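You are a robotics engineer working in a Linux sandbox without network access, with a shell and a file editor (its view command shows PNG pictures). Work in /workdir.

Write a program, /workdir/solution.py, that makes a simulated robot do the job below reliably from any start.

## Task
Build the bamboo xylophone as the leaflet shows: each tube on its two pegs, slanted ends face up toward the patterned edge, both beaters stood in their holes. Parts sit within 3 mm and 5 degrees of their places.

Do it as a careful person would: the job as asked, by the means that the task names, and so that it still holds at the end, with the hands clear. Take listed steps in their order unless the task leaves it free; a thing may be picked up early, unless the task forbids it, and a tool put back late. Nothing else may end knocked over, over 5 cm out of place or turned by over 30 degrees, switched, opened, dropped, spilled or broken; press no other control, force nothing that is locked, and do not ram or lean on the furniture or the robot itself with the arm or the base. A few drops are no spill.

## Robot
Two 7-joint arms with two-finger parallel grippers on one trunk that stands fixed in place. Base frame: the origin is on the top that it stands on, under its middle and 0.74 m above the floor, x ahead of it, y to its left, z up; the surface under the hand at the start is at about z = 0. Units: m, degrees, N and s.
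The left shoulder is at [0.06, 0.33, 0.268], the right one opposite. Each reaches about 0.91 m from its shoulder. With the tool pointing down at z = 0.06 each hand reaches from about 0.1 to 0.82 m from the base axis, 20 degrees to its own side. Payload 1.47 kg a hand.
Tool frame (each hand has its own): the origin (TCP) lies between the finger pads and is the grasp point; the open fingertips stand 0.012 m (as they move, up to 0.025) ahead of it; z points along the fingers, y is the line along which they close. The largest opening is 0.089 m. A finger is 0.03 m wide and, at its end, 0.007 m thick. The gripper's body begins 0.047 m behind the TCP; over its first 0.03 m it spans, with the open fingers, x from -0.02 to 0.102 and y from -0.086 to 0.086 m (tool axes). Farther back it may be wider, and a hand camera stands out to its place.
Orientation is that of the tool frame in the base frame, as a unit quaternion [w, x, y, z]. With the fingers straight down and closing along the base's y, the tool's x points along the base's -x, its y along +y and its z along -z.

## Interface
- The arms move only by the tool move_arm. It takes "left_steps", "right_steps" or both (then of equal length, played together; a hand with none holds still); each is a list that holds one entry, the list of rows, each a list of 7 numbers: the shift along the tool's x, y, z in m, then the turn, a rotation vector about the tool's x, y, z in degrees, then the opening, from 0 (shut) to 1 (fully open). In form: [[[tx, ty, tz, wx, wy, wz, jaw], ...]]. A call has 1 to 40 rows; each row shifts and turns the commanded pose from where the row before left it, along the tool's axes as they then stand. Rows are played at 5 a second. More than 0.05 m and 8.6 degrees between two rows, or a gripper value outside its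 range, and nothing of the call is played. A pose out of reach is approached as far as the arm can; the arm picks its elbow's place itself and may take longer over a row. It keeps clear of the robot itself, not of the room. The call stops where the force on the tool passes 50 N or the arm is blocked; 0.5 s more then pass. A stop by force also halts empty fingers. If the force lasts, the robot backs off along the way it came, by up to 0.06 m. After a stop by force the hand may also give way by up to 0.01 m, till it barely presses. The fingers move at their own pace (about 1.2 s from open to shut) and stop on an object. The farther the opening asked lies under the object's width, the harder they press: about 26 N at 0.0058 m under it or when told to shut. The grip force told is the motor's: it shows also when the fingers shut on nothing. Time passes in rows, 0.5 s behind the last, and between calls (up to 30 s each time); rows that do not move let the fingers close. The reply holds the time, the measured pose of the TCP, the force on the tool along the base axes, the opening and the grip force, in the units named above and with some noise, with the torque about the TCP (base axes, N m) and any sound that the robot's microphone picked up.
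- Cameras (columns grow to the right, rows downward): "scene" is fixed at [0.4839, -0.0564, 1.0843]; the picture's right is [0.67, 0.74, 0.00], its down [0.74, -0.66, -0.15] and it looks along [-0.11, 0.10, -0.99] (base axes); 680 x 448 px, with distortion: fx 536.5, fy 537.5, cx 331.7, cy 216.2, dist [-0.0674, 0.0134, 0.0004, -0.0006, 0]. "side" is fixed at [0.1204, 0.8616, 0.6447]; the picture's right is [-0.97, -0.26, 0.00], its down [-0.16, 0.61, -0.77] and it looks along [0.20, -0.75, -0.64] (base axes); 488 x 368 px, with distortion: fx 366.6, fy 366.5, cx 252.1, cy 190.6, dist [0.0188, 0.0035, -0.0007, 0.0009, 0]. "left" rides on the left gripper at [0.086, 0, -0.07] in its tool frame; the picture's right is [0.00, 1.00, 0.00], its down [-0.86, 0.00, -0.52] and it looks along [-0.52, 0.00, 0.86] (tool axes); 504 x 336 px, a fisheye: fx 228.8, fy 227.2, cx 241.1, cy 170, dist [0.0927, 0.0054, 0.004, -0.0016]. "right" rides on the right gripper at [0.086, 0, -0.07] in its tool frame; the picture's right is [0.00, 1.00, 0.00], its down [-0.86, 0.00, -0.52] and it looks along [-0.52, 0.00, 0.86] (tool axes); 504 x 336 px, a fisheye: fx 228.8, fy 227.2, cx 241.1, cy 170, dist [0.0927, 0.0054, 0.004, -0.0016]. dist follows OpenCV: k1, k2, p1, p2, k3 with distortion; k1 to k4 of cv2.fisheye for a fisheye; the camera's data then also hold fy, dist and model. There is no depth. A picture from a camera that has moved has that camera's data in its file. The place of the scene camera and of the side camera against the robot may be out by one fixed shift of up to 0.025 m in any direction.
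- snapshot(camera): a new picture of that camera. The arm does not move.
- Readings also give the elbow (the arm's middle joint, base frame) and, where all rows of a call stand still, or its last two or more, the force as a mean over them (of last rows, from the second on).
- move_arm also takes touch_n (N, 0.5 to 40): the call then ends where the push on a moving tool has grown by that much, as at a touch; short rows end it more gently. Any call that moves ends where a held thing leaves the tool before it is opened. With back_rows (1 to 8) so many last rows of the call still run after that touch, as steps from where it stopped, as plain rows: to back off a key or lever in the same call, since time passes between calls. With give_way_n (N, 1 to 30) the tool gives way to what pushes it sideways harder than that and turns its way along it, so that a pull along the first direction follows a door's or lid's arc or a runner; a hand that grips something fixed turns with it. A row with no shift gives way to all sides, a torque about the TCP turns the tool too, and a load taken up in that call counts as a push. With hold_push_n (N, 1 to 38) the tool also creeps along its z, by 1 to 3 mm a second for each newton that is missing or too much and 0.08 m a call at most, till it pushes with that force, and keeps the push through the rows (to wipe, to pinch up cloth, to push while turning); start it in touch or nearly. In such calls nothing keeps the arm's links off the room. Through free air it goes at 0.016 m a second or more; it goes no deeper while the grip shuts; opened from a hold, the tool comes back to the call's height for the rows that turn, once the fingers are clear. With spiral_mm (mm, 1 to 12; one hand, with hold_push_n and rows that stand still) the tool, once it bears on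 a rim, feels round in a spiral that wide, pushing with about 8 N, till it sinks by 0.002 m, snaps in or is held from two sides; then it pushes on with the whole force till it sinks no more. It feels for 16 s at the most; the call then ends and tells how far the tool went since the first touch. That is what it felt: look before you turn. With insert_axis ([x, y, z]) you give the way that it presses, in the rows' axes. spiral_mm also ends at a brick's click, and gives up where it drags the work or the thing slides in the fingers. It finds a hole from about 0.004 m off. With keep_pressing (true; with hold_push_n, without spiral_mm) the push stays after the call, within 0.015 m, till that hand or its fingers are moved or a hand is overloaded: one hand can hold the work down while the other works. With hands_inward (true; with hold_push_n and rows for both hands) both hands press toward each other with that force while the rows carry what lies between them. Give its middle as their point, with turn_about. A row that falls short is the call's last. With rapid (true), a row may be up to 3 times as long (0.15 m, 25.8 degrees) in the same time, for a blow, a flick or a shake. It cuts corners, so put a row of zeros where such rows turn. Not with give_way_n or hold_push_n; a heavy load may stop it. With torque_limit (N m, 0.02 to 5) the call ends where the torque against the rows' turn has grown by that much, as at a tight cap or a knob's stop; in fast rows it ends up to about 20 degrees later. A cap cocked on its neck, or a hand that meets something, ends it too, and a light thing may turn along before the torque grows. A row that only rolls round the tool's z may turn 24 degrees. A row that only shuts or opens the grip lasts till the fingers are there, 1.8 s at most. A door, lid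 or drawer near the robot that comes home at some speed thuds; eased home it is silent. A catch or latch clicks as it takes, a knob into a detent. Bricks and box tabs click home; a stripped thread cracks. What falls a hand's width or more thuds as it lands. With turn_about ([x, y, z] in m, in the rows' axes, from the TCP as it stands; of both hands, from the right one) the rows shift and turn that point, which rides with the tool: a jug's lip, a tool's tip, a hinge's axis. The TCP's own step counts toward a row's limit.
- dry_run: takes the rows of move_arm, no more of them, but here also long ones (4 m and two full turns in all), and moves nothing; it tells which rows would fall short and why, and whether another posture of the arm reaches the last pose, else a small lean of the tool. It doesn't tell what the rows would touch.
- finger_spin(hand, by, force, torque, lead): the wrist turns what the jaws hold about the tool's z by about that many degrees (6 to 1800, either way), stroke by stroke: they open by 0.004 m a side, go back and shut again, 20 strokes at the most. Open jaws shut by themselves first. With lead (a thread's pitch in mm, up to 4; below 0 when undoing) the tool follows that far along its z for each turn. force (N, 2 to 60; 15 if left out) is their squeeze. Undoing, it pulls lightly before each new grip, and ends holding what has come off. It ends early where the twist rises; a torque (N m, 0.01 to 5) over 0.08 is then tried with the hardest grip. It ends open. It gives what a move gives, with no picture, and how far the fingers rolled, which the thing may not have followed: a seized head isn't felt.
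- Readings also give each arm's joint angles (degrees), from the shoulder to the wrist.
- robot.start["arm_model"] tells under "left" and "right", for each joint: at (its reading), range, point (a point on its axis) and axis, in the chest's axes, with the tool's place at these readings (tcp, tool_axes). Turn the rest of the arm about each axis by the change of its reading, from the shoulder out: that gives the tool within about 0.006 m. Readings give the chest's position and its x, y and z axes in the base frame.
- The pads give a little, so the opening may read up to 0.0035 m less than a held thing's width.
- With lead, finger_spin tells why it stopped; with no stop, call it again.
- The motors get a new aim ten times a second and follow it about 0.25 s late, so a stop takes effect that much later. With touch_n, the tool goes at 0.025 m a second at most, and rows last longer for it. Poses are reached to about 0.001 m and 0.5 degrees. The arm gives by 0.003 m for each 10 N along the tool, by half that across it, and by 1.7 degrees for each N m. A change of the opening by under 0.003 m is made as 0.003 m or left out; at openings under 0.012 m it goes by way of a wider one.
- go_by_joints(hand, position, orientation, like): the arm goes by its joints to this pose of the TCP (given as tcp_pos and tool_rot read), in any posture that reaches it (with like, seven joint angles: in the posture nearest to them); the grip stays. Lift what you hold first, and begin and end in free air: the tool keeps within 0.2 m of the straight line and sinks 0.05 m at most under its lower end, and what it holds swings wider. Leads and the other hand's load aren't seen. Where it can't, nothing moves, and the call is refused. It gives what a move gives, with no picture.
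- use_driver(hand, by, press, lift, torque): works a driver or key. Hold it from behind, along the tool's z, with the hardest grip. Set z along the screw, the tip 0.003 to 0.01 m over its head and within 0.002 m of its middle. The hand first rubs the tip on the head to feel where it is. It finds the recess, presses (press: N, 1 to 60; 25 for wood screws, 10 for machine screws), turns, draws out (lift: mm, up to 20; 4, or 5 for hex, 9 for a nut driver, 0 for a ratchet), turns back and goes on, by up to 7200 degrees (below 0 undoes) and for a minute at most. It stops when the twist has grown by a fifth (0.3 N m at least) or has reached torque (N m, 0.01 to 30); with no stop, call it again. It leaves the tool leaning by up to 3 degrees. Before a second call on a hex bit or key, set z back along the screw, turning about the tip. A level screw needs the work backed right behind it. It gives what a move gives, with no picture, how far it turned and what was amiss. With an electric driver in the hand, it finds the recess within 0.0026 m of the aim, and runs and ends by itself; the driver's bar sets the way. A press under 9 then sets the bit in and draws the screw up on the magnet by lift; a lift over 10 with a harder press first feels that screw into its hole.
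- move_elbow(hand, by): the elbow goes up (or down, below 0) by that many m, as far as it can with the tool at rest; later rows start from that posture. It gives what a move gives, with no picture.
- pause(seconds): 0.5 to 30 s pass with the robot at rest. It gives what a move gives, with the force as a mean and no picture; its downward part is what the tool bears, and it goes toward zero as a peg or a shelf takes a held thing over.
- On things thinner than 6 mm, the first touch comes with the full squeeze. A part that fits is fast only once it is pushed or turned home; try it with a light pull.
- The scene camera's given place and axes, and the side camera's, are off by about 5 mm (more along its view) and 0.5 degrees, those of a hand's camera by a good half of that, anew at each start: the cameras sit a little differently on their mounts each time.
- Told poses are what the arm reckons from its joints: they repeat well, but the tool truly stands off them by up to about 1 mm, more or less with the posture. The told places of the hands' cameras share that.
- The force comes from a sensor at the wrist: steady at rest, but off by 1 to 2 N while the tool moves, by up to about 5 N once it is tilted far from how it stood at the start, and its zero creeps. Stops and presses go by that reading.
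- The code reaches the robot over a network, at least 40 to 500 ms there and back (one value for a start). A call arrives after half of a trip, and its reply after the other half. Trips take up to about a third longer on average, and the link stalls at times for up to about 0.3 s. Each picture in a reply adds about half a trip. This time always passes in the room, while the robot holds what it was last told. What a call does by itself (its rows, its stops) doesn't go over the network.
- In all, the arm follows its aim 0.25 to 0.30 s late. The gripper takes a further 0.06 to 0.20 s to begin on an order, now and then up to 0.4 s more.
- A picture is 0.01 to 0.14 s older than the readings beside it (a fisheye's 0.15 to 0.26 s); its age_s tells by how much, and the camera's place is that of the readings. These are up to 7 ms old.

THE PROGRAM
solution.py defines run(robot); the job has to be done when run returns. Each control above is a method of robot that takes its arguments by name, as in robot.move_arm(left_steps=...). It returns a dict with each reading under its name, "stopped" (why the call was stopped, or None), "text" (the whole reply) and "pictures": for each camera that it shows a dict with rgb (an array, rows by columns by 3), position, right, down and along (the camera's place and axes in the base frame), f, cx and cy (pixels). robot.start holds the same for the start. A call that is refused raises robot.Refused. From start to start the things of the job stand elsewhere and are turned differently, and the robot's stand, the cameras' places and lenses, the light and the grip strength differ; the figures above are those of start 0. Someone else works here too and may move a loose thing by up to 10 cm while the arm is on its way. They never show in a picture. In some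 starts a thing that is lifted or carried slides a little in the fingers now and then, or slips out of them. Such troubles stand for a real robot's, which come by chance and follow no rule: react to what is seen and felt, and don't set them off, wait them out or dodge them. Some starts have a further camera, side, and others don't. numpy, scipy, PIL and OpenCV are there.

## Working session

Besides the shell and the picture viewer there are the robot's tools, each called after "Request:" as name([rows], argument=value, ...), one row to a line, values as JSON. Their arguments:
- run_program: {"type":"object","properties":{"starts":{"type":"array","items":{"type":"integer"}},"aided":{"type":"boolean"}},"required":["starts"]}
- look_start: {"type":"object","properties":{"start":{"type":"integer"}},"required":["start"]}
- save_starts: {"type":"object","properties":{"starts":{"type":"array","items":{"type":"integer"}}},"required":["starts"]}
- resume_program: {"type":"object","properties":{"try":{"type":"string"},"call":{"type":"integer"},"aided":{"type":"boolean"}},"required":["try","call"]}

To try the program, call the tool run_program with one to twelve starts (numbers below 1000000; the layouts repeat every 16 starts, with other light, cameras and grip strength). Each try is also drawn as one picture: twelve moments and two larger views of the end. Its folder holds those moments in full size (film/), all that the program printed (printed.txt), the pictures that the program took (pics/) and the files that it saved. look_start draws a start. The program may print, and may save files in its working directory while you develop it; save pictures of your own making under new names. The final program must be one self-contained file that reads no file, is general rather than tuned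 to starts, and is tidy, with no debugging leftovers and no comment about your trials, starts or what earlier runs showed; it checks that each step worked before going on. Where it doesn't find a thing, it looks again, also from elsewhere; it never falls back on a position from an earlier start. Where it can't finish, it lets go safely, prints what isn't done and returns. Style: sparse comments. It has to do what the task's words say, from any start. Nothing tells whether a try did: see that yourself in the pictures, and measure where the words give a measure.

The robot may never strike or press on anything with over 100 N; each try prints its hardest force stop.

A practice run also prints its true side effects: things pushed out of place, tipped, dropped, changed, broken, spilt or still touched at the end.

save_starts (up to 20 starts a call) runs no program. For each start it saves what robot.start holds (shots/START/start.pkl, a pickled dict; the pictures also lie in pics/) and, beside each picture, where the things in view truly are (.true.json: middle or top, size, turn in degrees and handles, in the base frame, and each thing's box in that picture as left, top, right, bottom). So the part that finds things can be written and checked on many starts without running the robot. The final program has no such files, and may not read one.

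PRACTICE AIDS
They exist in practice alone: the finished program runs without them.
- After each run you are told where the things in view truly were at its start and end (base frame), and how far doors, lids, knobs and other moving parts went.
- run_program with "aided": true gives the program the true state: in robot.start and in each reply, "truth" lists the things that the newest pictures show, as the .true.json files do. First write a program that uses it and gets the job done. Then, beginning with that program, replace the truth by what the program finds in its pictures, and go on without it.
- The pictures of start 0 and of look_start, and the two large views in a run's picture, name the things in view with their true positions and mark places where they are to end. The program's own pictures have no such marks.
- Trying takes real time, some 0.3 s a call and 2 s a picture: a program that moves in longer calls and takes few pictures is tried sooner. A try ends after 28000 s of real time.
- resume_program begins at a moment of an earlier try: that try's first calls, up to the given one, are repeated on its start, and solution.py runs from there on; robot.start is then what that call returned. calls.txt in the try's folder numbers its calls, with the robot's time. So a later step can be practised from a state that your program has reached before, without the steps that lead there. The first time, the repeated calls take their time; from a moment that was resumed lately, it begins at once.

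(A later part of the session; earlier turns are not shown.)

```bash
cd /workdir && sed -n 331,624p p4_job.py; cat t5.py t6.py rs.py dv.py
```

```text
    def get_to_know(self):
        views = self.survey()
        every = sum(views.values(), [])
        leaflet = Part('leaflet', leaflet_shape())
        self.fixed = np.vstack([KEEP_OUT] + [leaflet.balls(pose) for pose in find_leaflets(leaflet.shape, every)])
        for pair, x in ((self.trestles, 0.0135), (self.beaters, -0.1115)):
            for part, y in zip(pair, (0.024, -0.024)):
                part.place, part.base = shift([x, y, 0]), self.stand
        if not (self.find_base(self.board, every) and self.find_base(self.stand, every)):
            for part in self.parts:
                part.put(None)
            raise Setback('the board or the stand was not found')
        for arm in self.arms[::-1]:
            every += self.calibrate(arm, views[arm])
        self.calibrated = True
        self.check_base(self.stand, every)
        for tube in self.tubes:
            self.find_tube(tube, every)
        for tube in self.tubes:
            if tube.pose is None:
                self.locate(tube, every)

    def take_stock(self, doubtful=None):
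        """Finds again whatever is not where it is thought to be."""
        views = sum(self.survey().values(), [])
        if not self.find_base(self.board, views):
            raise Setback('the board was not found')
        self.find_base(self.stand, views)
        covered = self.trestles if any(tube.base is self.board for tube in self.tubes) else []
        lost = [p for p in self.parts if p not in covered and (p is doubtful or p.pose is None or not self.check_part(p, views))]
        for part in lost:
            part.put(None)
        for part in lost:
            self.locate(part, views)

    # ---- planning

    def free_seats(self, part):
        taken = [p.place for p in self.members(self.board) if p is not part and p.seats is part.seats]
        return [seat for seat in part.seats if all(gap(seat, other)[0] > 0.02 for other in taken)]

    def free_spots(self, part):
        """Roomy places on the table from which a part can be taken straight to its seat."""
        room, seat, options = self.room(part), self.board.pose @ self.free_seats(part)[0], []
        lying, above = part.laid_flat(), downward(0.05 * Z, 0)
        arms = [arm for arm in self.arms if len(arm.postures(seat @ above))] or self.arms
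        for x, y, yaw in grid(np.arange(0.14, 0.5, 0.03), np.arange(-0.6, 0.61, 0.03), np.arange(0, 360, 45)):
            spot = shift([x, y, 0]) @ turn(Z * yaw)
            reach = {arm: norm((spot[:3, 3] - arm.shoulder)[:2]) for arm in self.arms}
            if any(0.24 < reach[arm] < 0.62 for arm in arms) and min(reach.values()) > 0.17:
                space = min(room.gaps(part.balls(spot @ lying)).min(), room.clearance(spot @ above, 0.03), 0.04)
                if space > 0.014 and gap(spot, part.stance())[0] > 0.03:
                    options.append((gap(spot, part.pose)[0] + gap(spot, seat)[0] / 2 - 12 * space, spot))
        spots = []
        for _, spot in sorted(options, key=lambda option: option[0]):
            if len(spots) < 24 and all(np.greater(gap(spot, other), (0.05, 80)).any() for other in spots):
                spots.append(spot)
        return [spot @ lying for spot in spots]

    def picks(self, part, grasps):
        """The grasps that an arm can reach, each with its cost, the arm and the joint angles, the best first."""
        room, picks = self.room(part), []
        for grasp in grasps:
            tool = part.stance() @ grasp.pose
            space = [room.clearance(backed_off(tool, distance), grasp.opening) for distance in (0.003, 0.05)]
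            for arm in self.arms if min(space) > 0.001 else []:
                failures = sum(p is part and a is arm and np.allclose(g.pose, grasp.pose) for p, a, g in self.failed)
                for joints in arm.postures(tool)[:1]:
                    cramped = max(0.02 - space[1], 0) * 150
                    picks.append((grasp.awkward + cramped + arm.strain(joints) + 0.3 * arm.parked + 2 * failures, arm, grasp, joints))
        return sorted(picks, key=lambda pick: pick[0])

    def plans(self, part, places, base):
        """Yields an arm, a grasp, the way down to it with its first posture, and a place that can be reached with it."""
        room, options, tried = self.room(part), [], []
        picks = self.picks(part, [grasp for grasp in part.grasps() if grasp.seats or base is None])
        for arm in self.arms:
            for cost, _, grasp, first in [pick for pick in picks if pick[1] is arm][:24]:
                hold = inv(part.pose) @ part.stance() @ grasp.pose
                for k, place in enumerate(places):
                    target = on(base, place) @ hold
                    for last in arm.postures(target)[:1] if room.clearance(target, grasp.release) > -0.001 else []:
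                        options.append((cost + arm.strain(last) + abs(last[6] - first[6]) / 200 + (base is None) * k / 20, arm, grasp, hold, place))
        print('   options', len(picks), len(options))  #D
        for cost, arm, grasp, hold, place in sorted(options, key=lambda option: option[0]):
            tool, target = part.pose @ hold, on(base, place) @ hold
            lifted, over = backed_off(tool, 0.035), shift((part.depth + 0.015) * Z) @ target
            if tried.count((arm, grasp)) < 3:
                tried.append((arm, grasp))
                for way, top, joints in islice(self.ways_to(arm, backed_off(tool, 0.075), grasp.opening), 1):
                    joints = arm.follow(joints, [tool, lifted], room)
                    route = joints is not None and next(find_routes(arm, joints, room, lifted, over, grasp.width, part.balls(inv(hold))), None)
                    if route and arm.follow(route[1], [target], room) is not None:
                        print('   plan', base is not None, arm.name, show(grasp.pose), round(cost, 2), top, route[1], 'height %.2f' % max(p[2, 3] for p in route[0]))  #D
                        tried += [(arm, grasp)] * 3
                        yield arm, grasp, way, top, place

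    # ---- handling

    def approach(self, part, arm, grasp, way, top):
        """Goes down to just above a grasp, measuring the part on the way; tells whether the arm could."""
        self.take_turn(arm)
        arm.grip(grasp.opening)
        if not arm.jump(way[0], top) or not arm.can_follow(way + [part.stance() @ grasp.pose]):
            return False
        arm.go(way)
        planned = part.pose
        for height in (0.03, 0.015):
            if not self.check_part(part, [arm.look()], part in self.tubes) or gap(planned, part.pose)[1] > 18:
                raise Setback(f'the {part.name} does not lie as it did')
            arm.go([backed_off(part.stance() @ grasp.pose, height)], step=0.01, touch_n=5)
        return True

    def pick(self, part, arm, grasp):
        arm.go([part.stance() @ grasp.pose], step=0.005, touch_n=4)
        print('   at pick', show(inv(part.stance() @ grasp.pose) @ arm.pose), arm.force)  #D
        self.hold = Hold(part, arm, grasp)
        arm.grip(0)
        print('   gripped', arm.opening, arm.force, show(inv(part.stance() @ grasp.pose) @ arm.pose))  #D
        if not -0.004 < arm.opening - grasp.width < 0.002:
            self.let_go(grasp.opening)
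            raise Setback(f'the {part.name} was missed')
        part.put(part.pose)
        arm.go([backed_off(arm.aim, 0.018)], step=0.004)
        arm.go([backed_off(arm.aim, 0.017)])
        self.check_hold()

    def check_hold(self):
        """Measures how the part sits in the fingers, where it may have slid, and returns the picture."""
        hold, part, arm = self.hold, self.hold.part, self.hold.arm
        view, expected = arm.look(), arm.pose @ hold.pose
        if arm.opening < 0.005:
            self.hold = None
            part.put(expected)
            part.put(None)
            raise Setback(f'the {part.name} slipped out')
        slides = [0 * Z.repeat(2)] + [(x, 0, z, 0, pitch, 0) for x, z, pitch in product((0.004, -0.004), (0, -0.005), (4, -4, 11, -11))]
        pose, found = track(part.shape, [nudged(expected, hold.pivot, slide) for slide in slides], [view],
                            (1.5, 0.7, 1.5, part.spin, 2, 1), pivot=hold.pivot)
        print('   held', show(inv(expected @ hold.pivot) @ pose @ hold.pivot), found, arm.opening)  #D
        hold.pose = inv(arm.pose) @ pose
        part.put(pose)
        return view

    def carry(self, place, base):
        hold, part, arm = self.hold, self.hold.part, self.hold.arm
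        target = hold.tool_at(on(base, place))
        over = shift((part.depth + 0.015) * Z) @ target
        if part in self.trestles and base is self.board:
            over = shift(-0.015 * np.sign(place[1, 3]) * base.pose[:3, 1]) @ over
        for poses, _ in find_routes(arm, arm.joints, self.room(part), arm.aim, over, hold.grasp.width, part.balls(hold.pose)):
            if arm.can_follow(poses[len(poses) % 2::2][-38:] + [target]):
                return arm.go(poses)
        raise Setback(f'there is no way to carry the {part.name}')

    def let_go(self, opening):
        arm, self.hold = self.hold.arm, None
        arm.grip(opening)
        arm.go([backed_off(arm.aim, 0.05)], step=0.01)

    def lay_down(self, place):
        hold = self.hold
        self.check_hold()
        target = hold.tool_at(place)
        hold.arm.move([shift(-0.004 * Z) @ target], step=0.003, touch_n=3)
        print('   laid', show(inv(target) @ hold.arm.pose), hold.arm.force)  #D
        hold.part.put(hold.arm.pose @ hold.pose)
        self.let_go(hold.grasp.opening)

    def sight(self, seat, base):
        """Measures the held part and its seat in one picture, and returns the seat's pose."""
        part = self.hold.part
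        if not self.check_base(base, [self.check_hold()], whole=part in self.tubes):
            raise Setback(f'the {base.name} is not where it was')
        print('   align', show(inv(base.pose @ seat) @ part.pose))  #D
        return base.pose @ seat

    def insert(self, seat, base):
        """Lowers the held part into a seat; if it meets a rim, it is lifted and tried a little to the side."""
        hold, part, arm = self.hold, self.hold.part, self.hold.arm
        hover = shift((part.depth + 0.004) * Z)
        arm.go([shift(0.002 * Z) @ hover @ hold.tool_at(self.sight(seat, base))], step=0.01, touch_n=5)
        for x, y in PROBES:
            goal = self.sight(seat, base)
            if (apply(inv(goal) @ part.pose, part.shape.feet) - part.shape.feet)[:, 2].max() < part.depth / 3:
                part.put(seat, base)
                return self.let_go(hold.grasp.release)
            target = hold.tool_at(goal)
            target = shift(x * np.cross(target[:3, 1], Z) + y * target[:3, 1]) @ target
            arm.go([hover @ target], step=0.005)
            stopped = arm.move([shift(-0.004 * Z) @ target], step=0.0015, touch_n=3)
            print('   down', x, y, (arm.pose - target)[:3, 3] * 1000, arm.force, stopped and stopped[:80])  #D
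        raise Setback(f'the {part.name} does not go into its seat')

    def deliver(self, place, base):
        part, arm = self.hold.part, self.hold.arm
        self.carry(place, base)
        self.lay_down(place) if base is None else self.insert(place, base)
        if not self.check_part(part, [arm.look()]):
            raise Setback(f'the {part.name} did not stay where it was put')

    def put_back(self):
        """Returns a part that is still held to where it came from or, failing that, sets it down where it is."""
        try:
            if self.hold:
                self.check_hold()
                self.deliver(*self.hold.origin)
        except Setback as setback:
            print(setback)
        if self.hold:
            arm = self.hold.arm
            arm.move([shift(-arm.aim[2, 3] * Z) @ arm.aim], step=0.004, touch_n=3)
            self.hold.part.put(arm.pose @ self.hold.pose)
            self.let_go(self.hold.grasp.opening)

    def transfer(self, part, places, base):
        for arm, grasp, way, top, place in islice(self.plans(part, places, base), 12):
            if self.approach(part, arm, grasp, way, top):
                self.failed.append((part, arm, grasp))
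                self.pick(part, arm, grasp)
                self.deliver(place, base)
                self.failed.pop()
                return True
        return False

    def roll(self, tube):
        """Rolls a tube under the fingertips, by one stroke toward where its cut faces up."""
        room, stance = self.room(tube), tube.stance()
        for angle in sorted(360 * np.arange(-1, 2) - tube.roll(), key=abs):
            way_over = np.linspace(0, -TUBE_RADIUS * np.radians(angle), 6)[1:]
            if not 10 < abs(angle) < 370 or min(room.gaps(tube.balls(shift(y * stance[:3, 1]) @ tube.pose)).min() for y in way_over) < 0.002:
                continue
            angle /= np.ceil(abs(angle) / 100)
            travel = -TUBE_RADIUS * np.radians(angle)
            presses = [Grasp(shift([x, -travel / 2, 0]), yaw, 0, -TUBE_RADIUS, 0.03, abs(x) * 50, 0) for yaw in (90, -90) for x in (0, 0.02, -0.02)]
            for _, arm, press, _ in self.picks(tube, presses):
                start, stroke = stance @ press.pose, shift(2 * travel * stance[:3, 1])
                for way, top, joints in islice(self.ways_to(arm, backed_off(start, 0.075), press.opening), 1):
                    clear = room.clearance(stroke @ start, press.opening) > 0.003 and arm.follow(joints, [start, stroke @ start], room) is not None
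                    if clear and self.approach(tube, arm, press, way, top):
                        print('   rolling', tube.roll(), angle)  #D
                        arm.move([backed_off(tube.stance() @ press.pose, -0.003)], step=0.002, touch_n=2)
                        print('   touch', show(inv(tube.stance() @ press.pose) @ arm.pose), arm.force)  #D
                        arm.move([arm.aim] * 3 + [stroke @ arm.aim], step=0.002, hold_push_n=4)
                        print('   stroke', show(inv(tube.stance() @ press.pose) @ arm.pose), arm.force)  #D
                        arm.go([backed_off(arm.aim, 0.05)], step=0.01)
                        tube.put(shift(travel * stance[:3, 1]) @ tube.pose @ turn(X * angle))
                        if not self.check_part(tube, [arm.look()], twisted=True):
                            raise Setback(f'the {tube.name} rolled away')
                        return True
        return False

    def seat(self, part):
        """Takes a part to its seat; if need be it is first rolled over or laid in a better place."""
        for _ in range(8):
            print('==', part.name, self.arms[0].reply['t'], self.arms[1].reply['t'])  #D
            if part.pose is None:
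                raise Setback(f'the {part.name} was not found')
            if self.transfer(part, self.free_seats(part), self.board):
                return
            level = part in self.tubes and abs(part.pose[2, 0]) < 0.03 and part.pose[2, 3] < 0.03
            if level and abs(part.roll()) > 10 and self.roll(part):
                continue
            lying = part in self.tubes or tilt(part.pose) > 30
            if not (lying and self.transfer(part, self.free_spots(part), None) or level and self.roll(part)):
                break
        raise Setback(f'no arm can take the {part.name} to its seat')

    def build(self):
        part = None
        for _ in range(16):
            try:
                self.put_back()
                self.take_stock(part) if self.calibrated else self.get_to_know()
                if not self.to_do():
                    break
                for part in self.to_do():
                    self.seat(part)
                part = None
            except Setback as setback:
                print(f'{setback}; looking again')


def run(robot):
    job = Job(robot)
    job.build()
    try:
        job.put_back()
        job.take_turn(None)
    except Setback as setback:
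        print(setback)
    missing = ', '.join(part.name for part in job.to_do())
    print(f'Not in place: {missing}.' if missing else 'The xylophone is built.')
def TEST(job):
    arm, part = job.arms[0], job.beaters[0]
    arm.go([shift([-0.06, 0.03, 0.0]) @ arm.aim])
    job.hold = None; part.put(arm.pose @ inv(arm.pose) @ part.pose); part.put(None)
    arm.grip(0.03); arm.robot.pause(seconds=3)
    views = sum(job.survey().values(), [])
    job.locate(part, views)
    st = part.stance()
    for x, yaw in ((-0.11, 90), (-0.11, 0), (-0.11, -90), (-0.06, 90), (0, 90), (0, -90)):
        pose = flat(st) @ downward([x, 0, 0.075], yaw) @ shift(0.07 * X)
        job.visit(arm, pose)
    job.take_turn(arm)
    raise SystemExit
def truth_of(part):
    mid = apply(part.pose, 0.063 * Z)
    t = min([t for t in TRUTH if t['name'] == 'beater'], key=lambda t: norm(t['centre'] - mid))
    print('      TRUE - est', (t['centre'] - mid) * 1000, 'tilt', t['tilt'], 'est', round(tilt(part.pose), 1), t['foot_top_z'], t['centre'])
def TEST(job):
    old = Job.check_hold
    def check_hold(self):
        view = old(self); truth_of(self.hold.part); return view
    Job.check_hold = check_hold
    old2 = Job.check_part
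    def check_part(self, part, *a, **k):
        ok = old2(self, part, *a, **k); truth_of(part); return True
    Job.check_part = check_part
    job.hold = None
    for k in range(3):
        for part in job.beaters:
            if k: part.put(part.pose)
            job.failed += [(part, a, g) for a in job.arms for g in part.grasps() if RANDOM.random() < 0.6]
            job.transfer(part, [s for s in part.seats if gap(job.board.pose @ s, part.pose)[0] < 0.02] if k else job.free_seats(part), job.board)
    raise SystemExit
# rs.py RUN CALL [test.py]: dev solution.py that resumes with the job's state at that call
import sys,pickle,base64,os,numpy as np
run,call=sys.argv[1],int(sys.argv[2]); d=f'runs/{run}'
if os.path.exists(d+'/states.pkl'):
    S=pickle.load(open(d+'/states.pkl','rb')); st=dict(S[call],fixed=S['fixed'],call=call)
else:
    st=pickle.load(open(d+'/made.pkl','rb')); st['call']=call
src=''.join(open(f).read() for f in ('p1_geom.py','p2_vision.py','p3_motion.py','p4_job.py'))
src+="\n\nimport pickle, base64\nRESUME = pickle.loads(base64.b64decode('%s'))\n"%base64.b64encode(pickle.dumps(st)).decode()
if len(sys.argv)>3: src+=open(sys.argv[3]).read()
open('solution.py','w').write(src+open('p5_dev.py').read())
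import pickle, numpy as np, cv2
exec(open('p1_geom.py').read()); exec(open('p2_vision.py').read())
from geo import save, sheet, gam
np.set_printoptions(precision=2,suppress=True,linewidth=170)
def mkview(p,mount=np.eye(4)):
    h=p['name']; T=shift(p['pose'][h][0]); T[:3,:3]=p['pose'][h][1]
    if norm(mount[:3,3])<0.05: mount=inv(T)@frame(p['position'],p['right'],np.array(p['along']))@mount
    return View(p,T,p['width'][h],mount)
def show(pose): return np.r_[pose[:3,3]*1000,Rotation.from_matrix(pose[:3,:3]).as_euler('ZYX',degrees=True)]
def draw(v,items,s=3,others=NO_RODS,crop=True,mask=False):
    im=gam(np.clip(v.rgb*130,0,255).astype(np.uint8))
    if mask: im=(im*(0.6+0.4*v.mask[...,None])).astype(np.uint8)
    im=cv2.resize(im,None,fx=s,fy=s,interpolation=cv2.INTER_CUBIC); U=[]
    for sh,pose in items:
        P,N,C,G=v.outline(sh,pose,others)
        if not len(P): continue
        off,px=v.edges(P,N,C,2)
        u,w=v.project(P); u=(u+.5)*s-.5; w=(w+.5)*s-.5; U.append(np.c_[u,w])
        for a,b,o in zip(u,w,off):
            cv2.circle(im,(int(round(a)),int(round(b))),1,(255,0,0) if np.isnan(o) else (0,255,0) if abs(o)<0.9 else (0,0,255),-1)
    if crop and U:
        U=np.vstack(U); a=np.maximum(U.min(0)-25,0).astype(int); b=(U.max(0)+25).astype(int); im=im[a[1]:b[1],a[0]:b[0]]
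    return np.ascontiguousarray(im)
SH={'board':board_shape(),'stand':stand_shape()}
for k in range(2): SH[f'trestle {k+1}']=trestle_shape(); SH[f'beater {k+1}']=beater_shape()
for k in range(8): SH[f'{NAMES[k]} tube']=tube_shape(k)
def runlog(r):
    import glob
    return pickle.load(open(sorted(glob.glob(f'runs/{r}*/log.pkl'),key=len)[0],'rb'))
def lv(L,k): return mkview(L[k],L[k]['mount'])
```

```bash
cd /workdir; ls runs; cat runs/014_start11/dev.txt | cut -c1-220 | head -150; cat b4.py
```

```text
002_start5
003_start5
004_start5
005_start0
005_start14
005_start4
005_start5
005_start6
005_start8
006_start5
007_start5
008_start1
008_start2
008_start5
009_start1
009_start3
009_start7
009_start9
010_start7
011_start7
012_start10
012_start11
013_start11
014_start11
   options 62 748
   plan True right [ -0.    0.   16.2 180.    0.  180. ] 0.04 [ 29.04 -19.26   1.17 112.86   1.62  87.15 -61.  ] [ 46.9   30.05  21.78  89.45 -12.14  62.91 -60.4 ] height 0.24
   [pic 0 c550 t=1027]   check beater 1 [ 0.29  0.43 -0.38  0.01 -0.17 -2.35] [0.42 0.89 0.  ]
      TRUE - est [2.59 0.13 2.45] tilt 2 est 3.6 [0.004, 0.122] [0.376, -0.136, 0.063]
   [pic 1 c553 t=1032]   check beater 1 [ 0.05  0.11 -0.19  0.   -0.02 -0.23] [0.26 0.89 0.  ]
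      TRUE - est [2.7  0.19 2.64] tilt 2 est 3.9 [0.004, 0.122] [0.376, -0.136, 0.063]
   at pick [ 0.32  0.1   0.6  -0.14 -0.24 -0.03] [-0.3 -0.6  1.2]
   gripped 0.016 [ 0.  -0.4  1.5] [ 0.12  0.19  0.39 -0.16  0.33 -0.12]
   [pic 2 c560 t=1043]   held [-1.05  0.12  1.03  0.04  9.09 -2.21] [0.18 0.8  0.56] 0.016
      TRUE - est [ 2.68 -8.64  0.72] tilt 3 est 11.8 [0.039, 0.158] [0.376, -0.135, 0.099]
   [pic 3 c564 t=1054]   held [ 1.81 -0.12 -1.46  0.04 -9.42  2.91] [0.84 0.8  0.67] 0.016
      TRUE - est [-1.5   1.02  3.03] tilt 10 est 10.0 [0.035, 0.155] [0.329, 0.205, 0.095]
   base board [ 0.04  0.95 -0.36 -0.02  0.11 -0.08] [0.58 0.91 0.  ]
   align [19.6   4.29 29.98  0.21 -9.59  2.77]
   [pic 4 c567 t=1058]   held [-0.33  0.22  0.37  0.   -0.33 -0.29] [0.87 0.73 0.56] 0.016
      TRUE - est [-1.1   1.17  2.72] tilt 0 est 0.5 [0.028, 0.146] [0.322, 0.211, 0.087]
   base board [0.27 0.91 0.24 0.3  0.02 0.01] [0.5  0.87 0.  ]
   align [-0.16 -0.49 21.07 -0.24 -0.44 -0.23]
   down 0.0 0.0 [-0.26  0.79 10.96] [ 0.  -0.4  1.7] stopped in row 7 (right hand): the force on the tool changed by as much as was a
   [pic 5 c571 t=1064]   held [-0.24  0.05  0.21  0.   -0.08 -0.22] [0.85 0.8  0.33] 0.016
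      TRUE - est [-0.35  0.63  2.61] tilt 1 est 0.1 [0.018, 0.136] [0.323, 0.211, 0.077]
   base board [ 0.06 -0.23 -0.23 -0.23 -0.03 -0.02] [0.5  0.84 0.  ]
   align [-0.91 -0.06 11.46  0.4  -0.12 -0.09]
   down 0.0 0.0 [ 0.01 -0.33 -2.44] [-0.1 -0.5  1.8] stopped in row 15 (right hand): the force on the tool changed by as much as was 
   [pic 6 c575 t=1072]   held [-0.39  0.06  0.5   0.   -2.92 -0.16] [0.82 0.8  0.44] 0.016
      TRUE - est [-2.53  2.71  1.93] tilt 1 est 3.1 [0.004, 0.122] [0.323, 0.21, 0.063]
   base board [ 0.07  0.04  0.09  0.11 -0.02 -0.  ] [0.56 0.58 0.  ]
   align [ 6.11 -0.46 -1.84 -0.22 -3.03 -0.23]
   [pic 7 c579 t=1079]   check beater 1 [ 7.51  1.57 -0.01  0.   -0.14 -0.76] [0.85 0.89 0.33]
      TRUE - est [ 3.19 -3.48  0.01] tilt 6 est 0.0 [0.003, 0.123] [0.327, 0.206, 0.063]
   options 76 378
   plan True right [  0.    0.   16.2  90.    0.  180. ] 0.07 [ 34.66 -25.02  -0.75 117.16   2.1   91.    33.  ] [47.77 33.75 16.03 82.61 -9.72 65.03 23.21] height 0.24
   [pic 8 c587 t=1092]   check beater 2 [ 3.51 -2.1  -0.04 -0.01  1.4  -0.99] [0.49 0.89 0.  ]
      TRUE - est [2.82 0.32 2.19] tilt 3 est 5.2 [0.004, 0.123] [0.325, -0.139, 0.063]
   [pic 9 c590 t=1096]   check beater 2 [-0.1   0.23 -0.07 -0.02  0.89  0.51] [0.51 0.89 0.  ]
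      TRUE - est [ 2.15 -0.62  2.28] tilt 3 est 5.1 [0.004, 0.123] [0.325, -0.139, 0.063]
   at pick [ 0.17 -0.83  0.17  0.04 -0.01  0.07] [-0.1 -0.5  1. ]
   gripped 0.016 [-0.1 -0.3  1.3] [ 0.16 -0.64  0.06  0.04 -0.01  0.07]
   [pic 10 c597 t=1107]   held [ 0.48  0.02 -0.58  0.02  4.8   0.33] [0.69 0.8  0.44] 0.016
      TRUE - est [-0.86  0.3   2.86] tilt 3 est 2.3 [0.039, 0.158] [0.326, -0.14, 0.098]
   [pic 11 c601 t=1119]   held [ 0.33  0.14 -0.25  0.01 -2.47 -0.3 ] [0.84 0.67 0.67] 0.016
      TRUE - est [1.36 1.02 2.59] tilt 2 est 2.6 [0.035, 0.154] [0.372, 0.206, 0.094]
   base board [ 0.32 -0.03 -0.1   0.28  0.01  0.02] [0.5  0.84 0.  ]
   align [-0.65 -5.79 28.55 -0.37  0.31 -2.54]
   [pic 12 c604 t=1123]   held [-0.03 -0.12  0.   -0.   -0.08  0.1 ] [0.87 0.8  0.67] 0.016
      TRUE - est [0.65 0.82 2.43] tilt 1 est 0.2 [0.026, 0.145] [0.373, 0.208, 0.085]
   base board [-0.04 -0.16 -0.01  0.04 -0.    0.  ] [0.57 0.69 0.  ]
   align [-0.33 -0.07 19.67  0.07 -0.19  0.05]
   down 0.0 0.0 [-0.26  0.46 -2.73] [-0.1 -0.4  1.6] stopped in row 15 (right hand): the force on the tool changed by as much as was 
   [pic 13 c608 t=1131]   held [-0.06 -0.13  0.04 -0.01 -3.56  0.19] [0.87 0.8  0.56] 0.016
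      TRUE - est [2.61 3.04 2.7 ] tilt 0 est 3.5 [0.004, 0.122] [0.373, 0.208, 0.063]
   base board [ 0.03  0.03  0.17 -0.27  0.02 -0.02] [0.5  0.33 0.  ]
   align [-0.32 -7.25 -2.68  0.34 -0.41 -3.51]
   [pic 14 c612 t=1137]   check beater 2 [-0.9   2.47 -0.29  0.01 -0.36 -3.22] [0.85 0.81 0.67]
      TRUE - est [ 0.56  1.35 -0.11] tilt 0 est 0.0 [0.004, 0.122] [0.374, 0.208, 0.063]
   options 76 372
   plan True left [  0.    0.   16.2  45.    0.  180. ] 0.3 [ 25.03 -35.63  -0.25 125.2   -0.15  90.45  22.  ] [ 25.   -31.79  -0.35 157.42  -0.23  54.39  22.01] height 0.17
   [pic 15 c621 t=1155]   check beater 1 [ -1.73 -11.09   0.04   0.02   0.62   3.94] [0.28 0.   0.33]
      TRUE - est [ 4.5  -3.12 -0.12] tilt 7 est 0.0 [0.003, 0.123] [0.328, 0.206, 0.063]
   [pic 16 c624 t=1160]   check beater 1 [12.72  4.14 -0.68  0.06  0.74  7.69] [0.74 0.89 0.  ]
      TRUE - est [-11.91  -1.74   0.08] tilt 7 est 7.7 [0.003, 0.123] [0.328, 0.206, 0.063]
   at pick [ 0.04  0.26  0.16 -0.05 -0.01  0.12] [-0.4  0.2  0.1]
   gripped 0.0155 [-0.3 -0.4  0. ] [ 0.05  0.35  0.06 -0.06 -0.    0.  ]
   [pic 17 c631 t=1172]   held [  3.1    0.01  -3.38   0.01 -10.62   0.94] [0.82 0.8  0.44] 0.0155
      TRUE - est [ 1.22 -0.54  3.15] tilt 7 est 7.6 [0.038, 0.157] [0.328, 0.204, 0.097]
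   [pic 18 c635 t=1176]   held [ 0.25 -0.17 -0.36  0.    0.08  0.11] [0.84 0.8  0.67] 0.0155
      TRUE - est [1.41 0.37 4.02] tilt 1 est 0.3 [0.037, 0.155] [0.325, 0.209, 0.096]
   base board [-0.23 -1.25 -0.19 -0.35 -0.    0.02] [0.87 0.79 0.  ]
   align [ 1.31 -0.27 29.06  0.44 -0.24 -0.08]
   [pic 19 c638 t=1180]   held [ 0.21 -0.05 -0.27 -0.    0.03 -0.01] [0.82 0.79 0.56] 0.0155
      TRUE - est [ 0.89 -0.79  3.9 ] tilt 0 est 0.2 [0.028, 0.146] [0.324, 0.209, 0.087]
   base board [-0.76  0.47 -0.02  0.04 -0.    0.  ] [0.85 0.53 0.  ]
   align [ 0.26 -0.49 20.22 -0.04 -0.14  0.06]
   down 0.0 0.0 [ 0.08 -0.07  9.42] [-0.3  0.1 -0.1] stopped in row 9 (left hand): the force on the tool changed by as much as was as
   [pic 20 c642 t=1187]   held [ 0.   -0.01 -0.02  0.   -0.48 -0.32] [0.82 0.8  0.33] 0.0155
      TRUE - est [ 1.51 -0.32  4.52] tilt 0 est 0.4 [0.018, 0.136] [0.325, 0.21, 0.077]
   base board [ 0.16 -0.05 -0.11  0.01 -0.02 -0.  ] [0.86 0.   0.  ]
   align [-0.56  0.17  9.75 -0.05  0.44 -0.04]
   down 0.0 0.0 [-0.29  0.22  8.05] [-0.2 -0.1 -0.2] stopped in row 9 (left hand): the force on the tool changed by as much as was as
   [pic 21 c646 t=1193]   held [-0.03  0.02  0.02  0.   -0.3  -0.04] [0.84 0.8  0.67] 0.0155
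      TRUE - est [ 1.47 -0.49  4.09] tilt 0 est 0.6 [0.016, 0.134] [0.324, 0.21, 0.075]
   base board [ 0.14  0.16  0.05 -0.03  0.01 -0.  ] [0.84 0.   0.  ]
   align [-1.75 -0.78  8.11 -0.03  0.59 -0.31]
   down 0.0013 0.0 [-0.48  0.06 -2.9 ] [-0.2  0.1  0.1] None
   [pic 22 c650 t=1201]   held [-0.13 -0.26  0.15  0.   -1.74 -0.11] [0.84 0.8  0.56] 0.0155
      TRUE - est [ 2.25 -0.51  3.93] tilt 1 est 1.4 [0.005, 0.123] [0.323, 0.21, 0.064]
   base board [ 0.07 -0.22 -0.07 -0.06  0.03 -0.02] [0.74 0.   0.  ]
   align [-3.48 -2.7  -2.72 -0.01  1.06 -0.95]
   [pic 23 c654 t=1207]   check beater 1 [ 0.87  1.   -0.13 -0.   -0.06  0.22] [0.85 0.89 0.  ]
      TRUE - est [0.47 0.11 0.19] tilt 0 est 0.0 [0.004, 0.122] [0.324, 0.21, 0.063]
   options 76 376
   plan True left [  0.    0.   16.2  45.    0.  180. ] 0.0 [ 20.83 -26.69   0.45 119.02   0.18  87.68  18.  ] [ 20.85 -20.94   0.57 149.43   0.23  51.52  18.01] height 0.17
   off [-1.03 -0.9  -1.93  0.04  0.42 -0.13] None
   [pic 24 c662 t=1218]   check beater 2 [ 0.86  1.78  0.03 -0.   -0.09  0.34] [0.78 0.89 0.  ]
      TRUE - est [-1.64  0.23  0.17] tilt 0 est 0.4 [0.004, 0.122] [0.374, 0.208, 0.063]
   [pic 25 c665 t=1223]   check beater 2 [ 0.52  0.44 -0.13  0.   -0.08 -0.31] [0.74 0.89 0.  ]
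      TRUE - est [-2.16  0.56  0.29] tilt 0 est 0.2 [0.004, 0.122] [0.374, 0.208, 0.063]
   at pick [-0.21 -0.36 -0.09 -0.02 -0.13 -0.27] [ 0.1 -0.3  0.1]
   gripped 0.0155 [ 0.1 -0.1  0.1] [-0.11 -0.36 -0.29 -0.02 -0.13 -0.27]
   [pic 26 c672 t=1233]   held [-6.51  0.15  7.46 -0.   -2.81 -0.01] [0.84 0.77 0.62] 0.0155
      TRUE - est [-5.76  0.46 -7.35] tilt 0 est 2.7 [0.039, 0.157] [0.374, 0.208, 0.098]
   [pic 27 c676 t=1238]   held [-0.55 -0.04  0.21  0.   -0.18 -0.01] [0.85 0.43 0.62] 0.0155
      TRUE - est [-5.47  0.56 -7.6 ] tilt 2 est 0.4 [0.025, 0.144] [0.368, 0.208, 0.084]
   base board [-0.1   0.18  0.08  0.16 -0.02  0.03] [0.83 0.76 0.  ]
   align [-0.44  0.18 28.75 -0.15  0.41 -0.08]
   [pic 28 c679 t=1242]   held [-0.58  0.03  0.72  0.   -1.23 -0.06] [0.82 0.43 0.62] 0.0155
      TRUE - est [-6.   -0.18 -8.49] tilt 2 est 1.1 [0.018, 0.136] [0.367, 0.207, 0.077]
   base board [ 0.06 -0.13 -0.1  -0.08  0.01  0.  ] [0.74 0.8  0.  ]
   align [-1.33 -0.85 22.73 -0.07  1.   -0.58]
   off [ 1.71  0.41 -4.66 -0.04  0.15 -0.01] None
   down 0.0 0.0 [ 1.05 -0.26 22.77] [-0.7 -0.1  1.1] stopped in row 3 (left hand): the force on the tool changed by as much as was as
   [pic 29 c683 t=1247]   held [-0.45 -0.11  0.66  0.   -1.66 -0.24] [0.84 0.38 0.62] 0.0155
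      TRUE - est [-7.41  0.03 -9.32] tilt 1 est 1.7 [0.018, 0.136] [0.365, 0.207, 0.077]
   base board [ 0.11  0.18 -0.1   0.02  0.02 -0.  ] [0.73 0.78 0.  ]
   align [-2.06 -2.08 23.63  0.01  1.28 -1.16]
   off [ 1.74  0.54 -5.49 -0.01 -0.01  0.25] None
   down 0.0 0.0 [ 0.35 -0.15 23.65] [-0.3 -0.1  0.6] stopped in row 3 (left hand): the force on the tool changed by as much as was as
   [pic 30 c687 t=1252]   held [-0.34  0.08  0.67  0.   -1.84 -0.04] [0.84 0.38 0.62] 0.0155
      TRUE - est [-6.34  0.73 -9.76] tilt 1 est 1.9 [0.018, 0.136] [0.365, 0.208, 0.077]
   base board [ 0.08  0.04  0.25  0.06 -0.04 -0.  ] [0.75 0.68 0.  ]
   align [-3.21 -2.51 23.92 -0.04  1.53 -1.07]
   off [ 1.83  0.27 -5.67  0.03  0.24 -0.19] None
   down 0.0013 0.0 [ 0.85 -0.06 23.77] [ 0.1 -0.1  0.1] stopped in row 3 (left hand): the force on the tool changed by as much as was as
   [pic 31 c691 t=1258]   held [-0.23 -0.04  0.4   0.   -2.21 -0.2 ] [0.84 0.38 0.62] 0.0155
      TRUE - est [ -6.58   0.14 -10.37] tilt 0 est 2.3 [0.018, 0.136] [0.363, 0.208, 0.077]
   base board [-0.16 -0.27  0.05 -0.13 -0.   -0.01] [0.74 0.84 0.  ]
   align [-4.86 -4.15 24.51  0.05  1.63 -1.63]
   off [ 2.38  0.07 -6.    0.04  0.33  0.08] None
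   down -0.0013 0.0 [ 0.03  0.25 24.31] [-0.3  0.1  0.4] stopped in row 3 (left hand): the force on the tool changed by as much as was as
   [pic 32 c695 t=1263]   held [-1.66  0.03 -2.54  0.   -5.7  -0.17] [0.91 0.36 0.62] 0.0155
      TRUE - est [-6.12 -0.4  -7.86] tilt 2 est 5.6 [0.018, 0.136] [0.364, 0.208, 0.077]
   base board [ 0.09  0.05 -0.   -0.05  0.    0.  ] [0.72 0.84 0.  ]
   align [-7.74 -5.89 22.24 -0.01  4.04 -3.88]
   off [ 0.84 -0.52 -4.49  0.33  0.06  0.02] None
   down 0.0 0.0013 [-0.15  0.72 22.54] [0.  0.3 0.6] stopped in row 3 (left hand): the force on the tool changed by as much as was as
   [pic 33 c699 t=1268]   held [ 2.34 -0.12  0.69  0.01 -3.05 -0.23] [0.76 0.46 0.62] 0.0155
      TRUE - est [-4.27  0.28 -9.18] tilt 2 est 2.9 [0.018, 0.136] [0.363, 0.207, 0.077]
   base board [ 0.07  0.57 -0.03  0.1   0.    0.01] [0.75 0.84 0.  ]
   align [-6.73 -7.06 23.36 -0.33  2.26 -1.81]
   off [ 2.09  1.77 -4.69 -0.25 -0.09  0.05] None
   down 0.0 -0.0013 [ 0.4  -0.89 22.95] [0.5 0.4 0.8] stopped in row 4 (left hand): the force on the tool changed by as much as was as
   [pic 34 c703 t=1274]   held [ 3.3   0.33  0.75  0.   -3.91  0.15] [0.42 0.31 0.62] 0.0155
      TRUE - est [-2.22  0.25 -9.78] tilt 5 est 4.1 [0.017, 0.137] [0.364, 0.207, 0.077]
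   base board [ 0.04 -0.07  0.05  0.03  0.   -0.01] [0.79 0.84 0.  ]
   align [-7.76 -9.26 24.    0.11  2.61 -3.2 ]
   off [ 2.58  0.64 -4.77  0.14 -0.49 -0.2 ] None
   down 0.0026 0.0 [ 0.43 -0.17 23.41] [0.3 0.3 0.4] stopped in row 3 (left hand): the force on the tool changed by as much as was as
   [pic 35 c707 t=1280]   held [ -0.21  -0.17 -12.04   0.01  -6.66   0.38] [0.   0.79 0.62] 0.0155
      TRUE - est [0.36 0.17 2.14] tilt 7 est 7.3 [0.017, 0.137] [0.364, 0.208, 0.077]
   base board [-0.1  -0.58 -0.08 -0.2  -0.01  0.  ] [0.85 0.84 0.  ]
exec(open('b3.py').read().split('V=[View')[0])
def draw(im,v,P,s,col=(0,255,0)):
    for u in proj(v.p,P): cv2.circle(im,tuple(np.round(((u+.5)*s-.5)*16).astype(int)),12,col,-1,cv2.LINE_AA,4)
out=[]
for i,box in ((15,(30,50,420,250)),(16,(0,50,390,250)),(13,(90,40,410,200))):
    v=View(L[i]); v.setcam(mk(x)); s=4 if i!=13 else 4.875
    im=cv2.resize(gam(v.p['rgb']),None,fx=s,fy=s,interpolation=cv2.INTER_CUBIC); C=v.cam[:3,3]
    M=T([.3118,-.2842,0],rz(-111.2))
    for k in range(8):
        p=ap(M,[.028*(k-3.5),0,.077+.008*k])
        draw(im,v,cyl(C,p-[0,0,.022],p-[0,0,.004],.002,4)[0],s); draw(im,v,p[None],s,(255,0,0)); draw(im,v,circle(p-[0,0,.022],.005,12)[0],s,(0,255,255))
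    draw(im,v,cyl(C,ap(M,[-.107,0,.0745-.107*8/28]),ap(M,[.107,0,.0745+.107*8/28]),.0058,30)[0],s,(255,255,0))
    for u,z in ((-.07,.05),(.07,.09)):
        draw(im,v,cyl(C,ap(M,[u,0,.024]),ap(M,[u,0,z]),.0065,8)[0],s,(255,0,255)); draw(im,v,circle(ap(M,[u,0,.018]),.008,12)[0],s,(0,0,255))
    b=np.array([.3566,-.1693,.06]); t=np.array([.0134,-.018,1])
    draw(im,v,cyl(C,b-.04*t,b+.045*t,.003,12)[0],s)
    for z in (.046,.062): draw(im,v,circle(b+z*t,.008,12)[0],s,(0,255,255))
    out.append(im[int(box[1]*s):int(box[3]*s),int(box[0]*s):int(box[2]*s)])
sheet(out[:2],'a',1)
```

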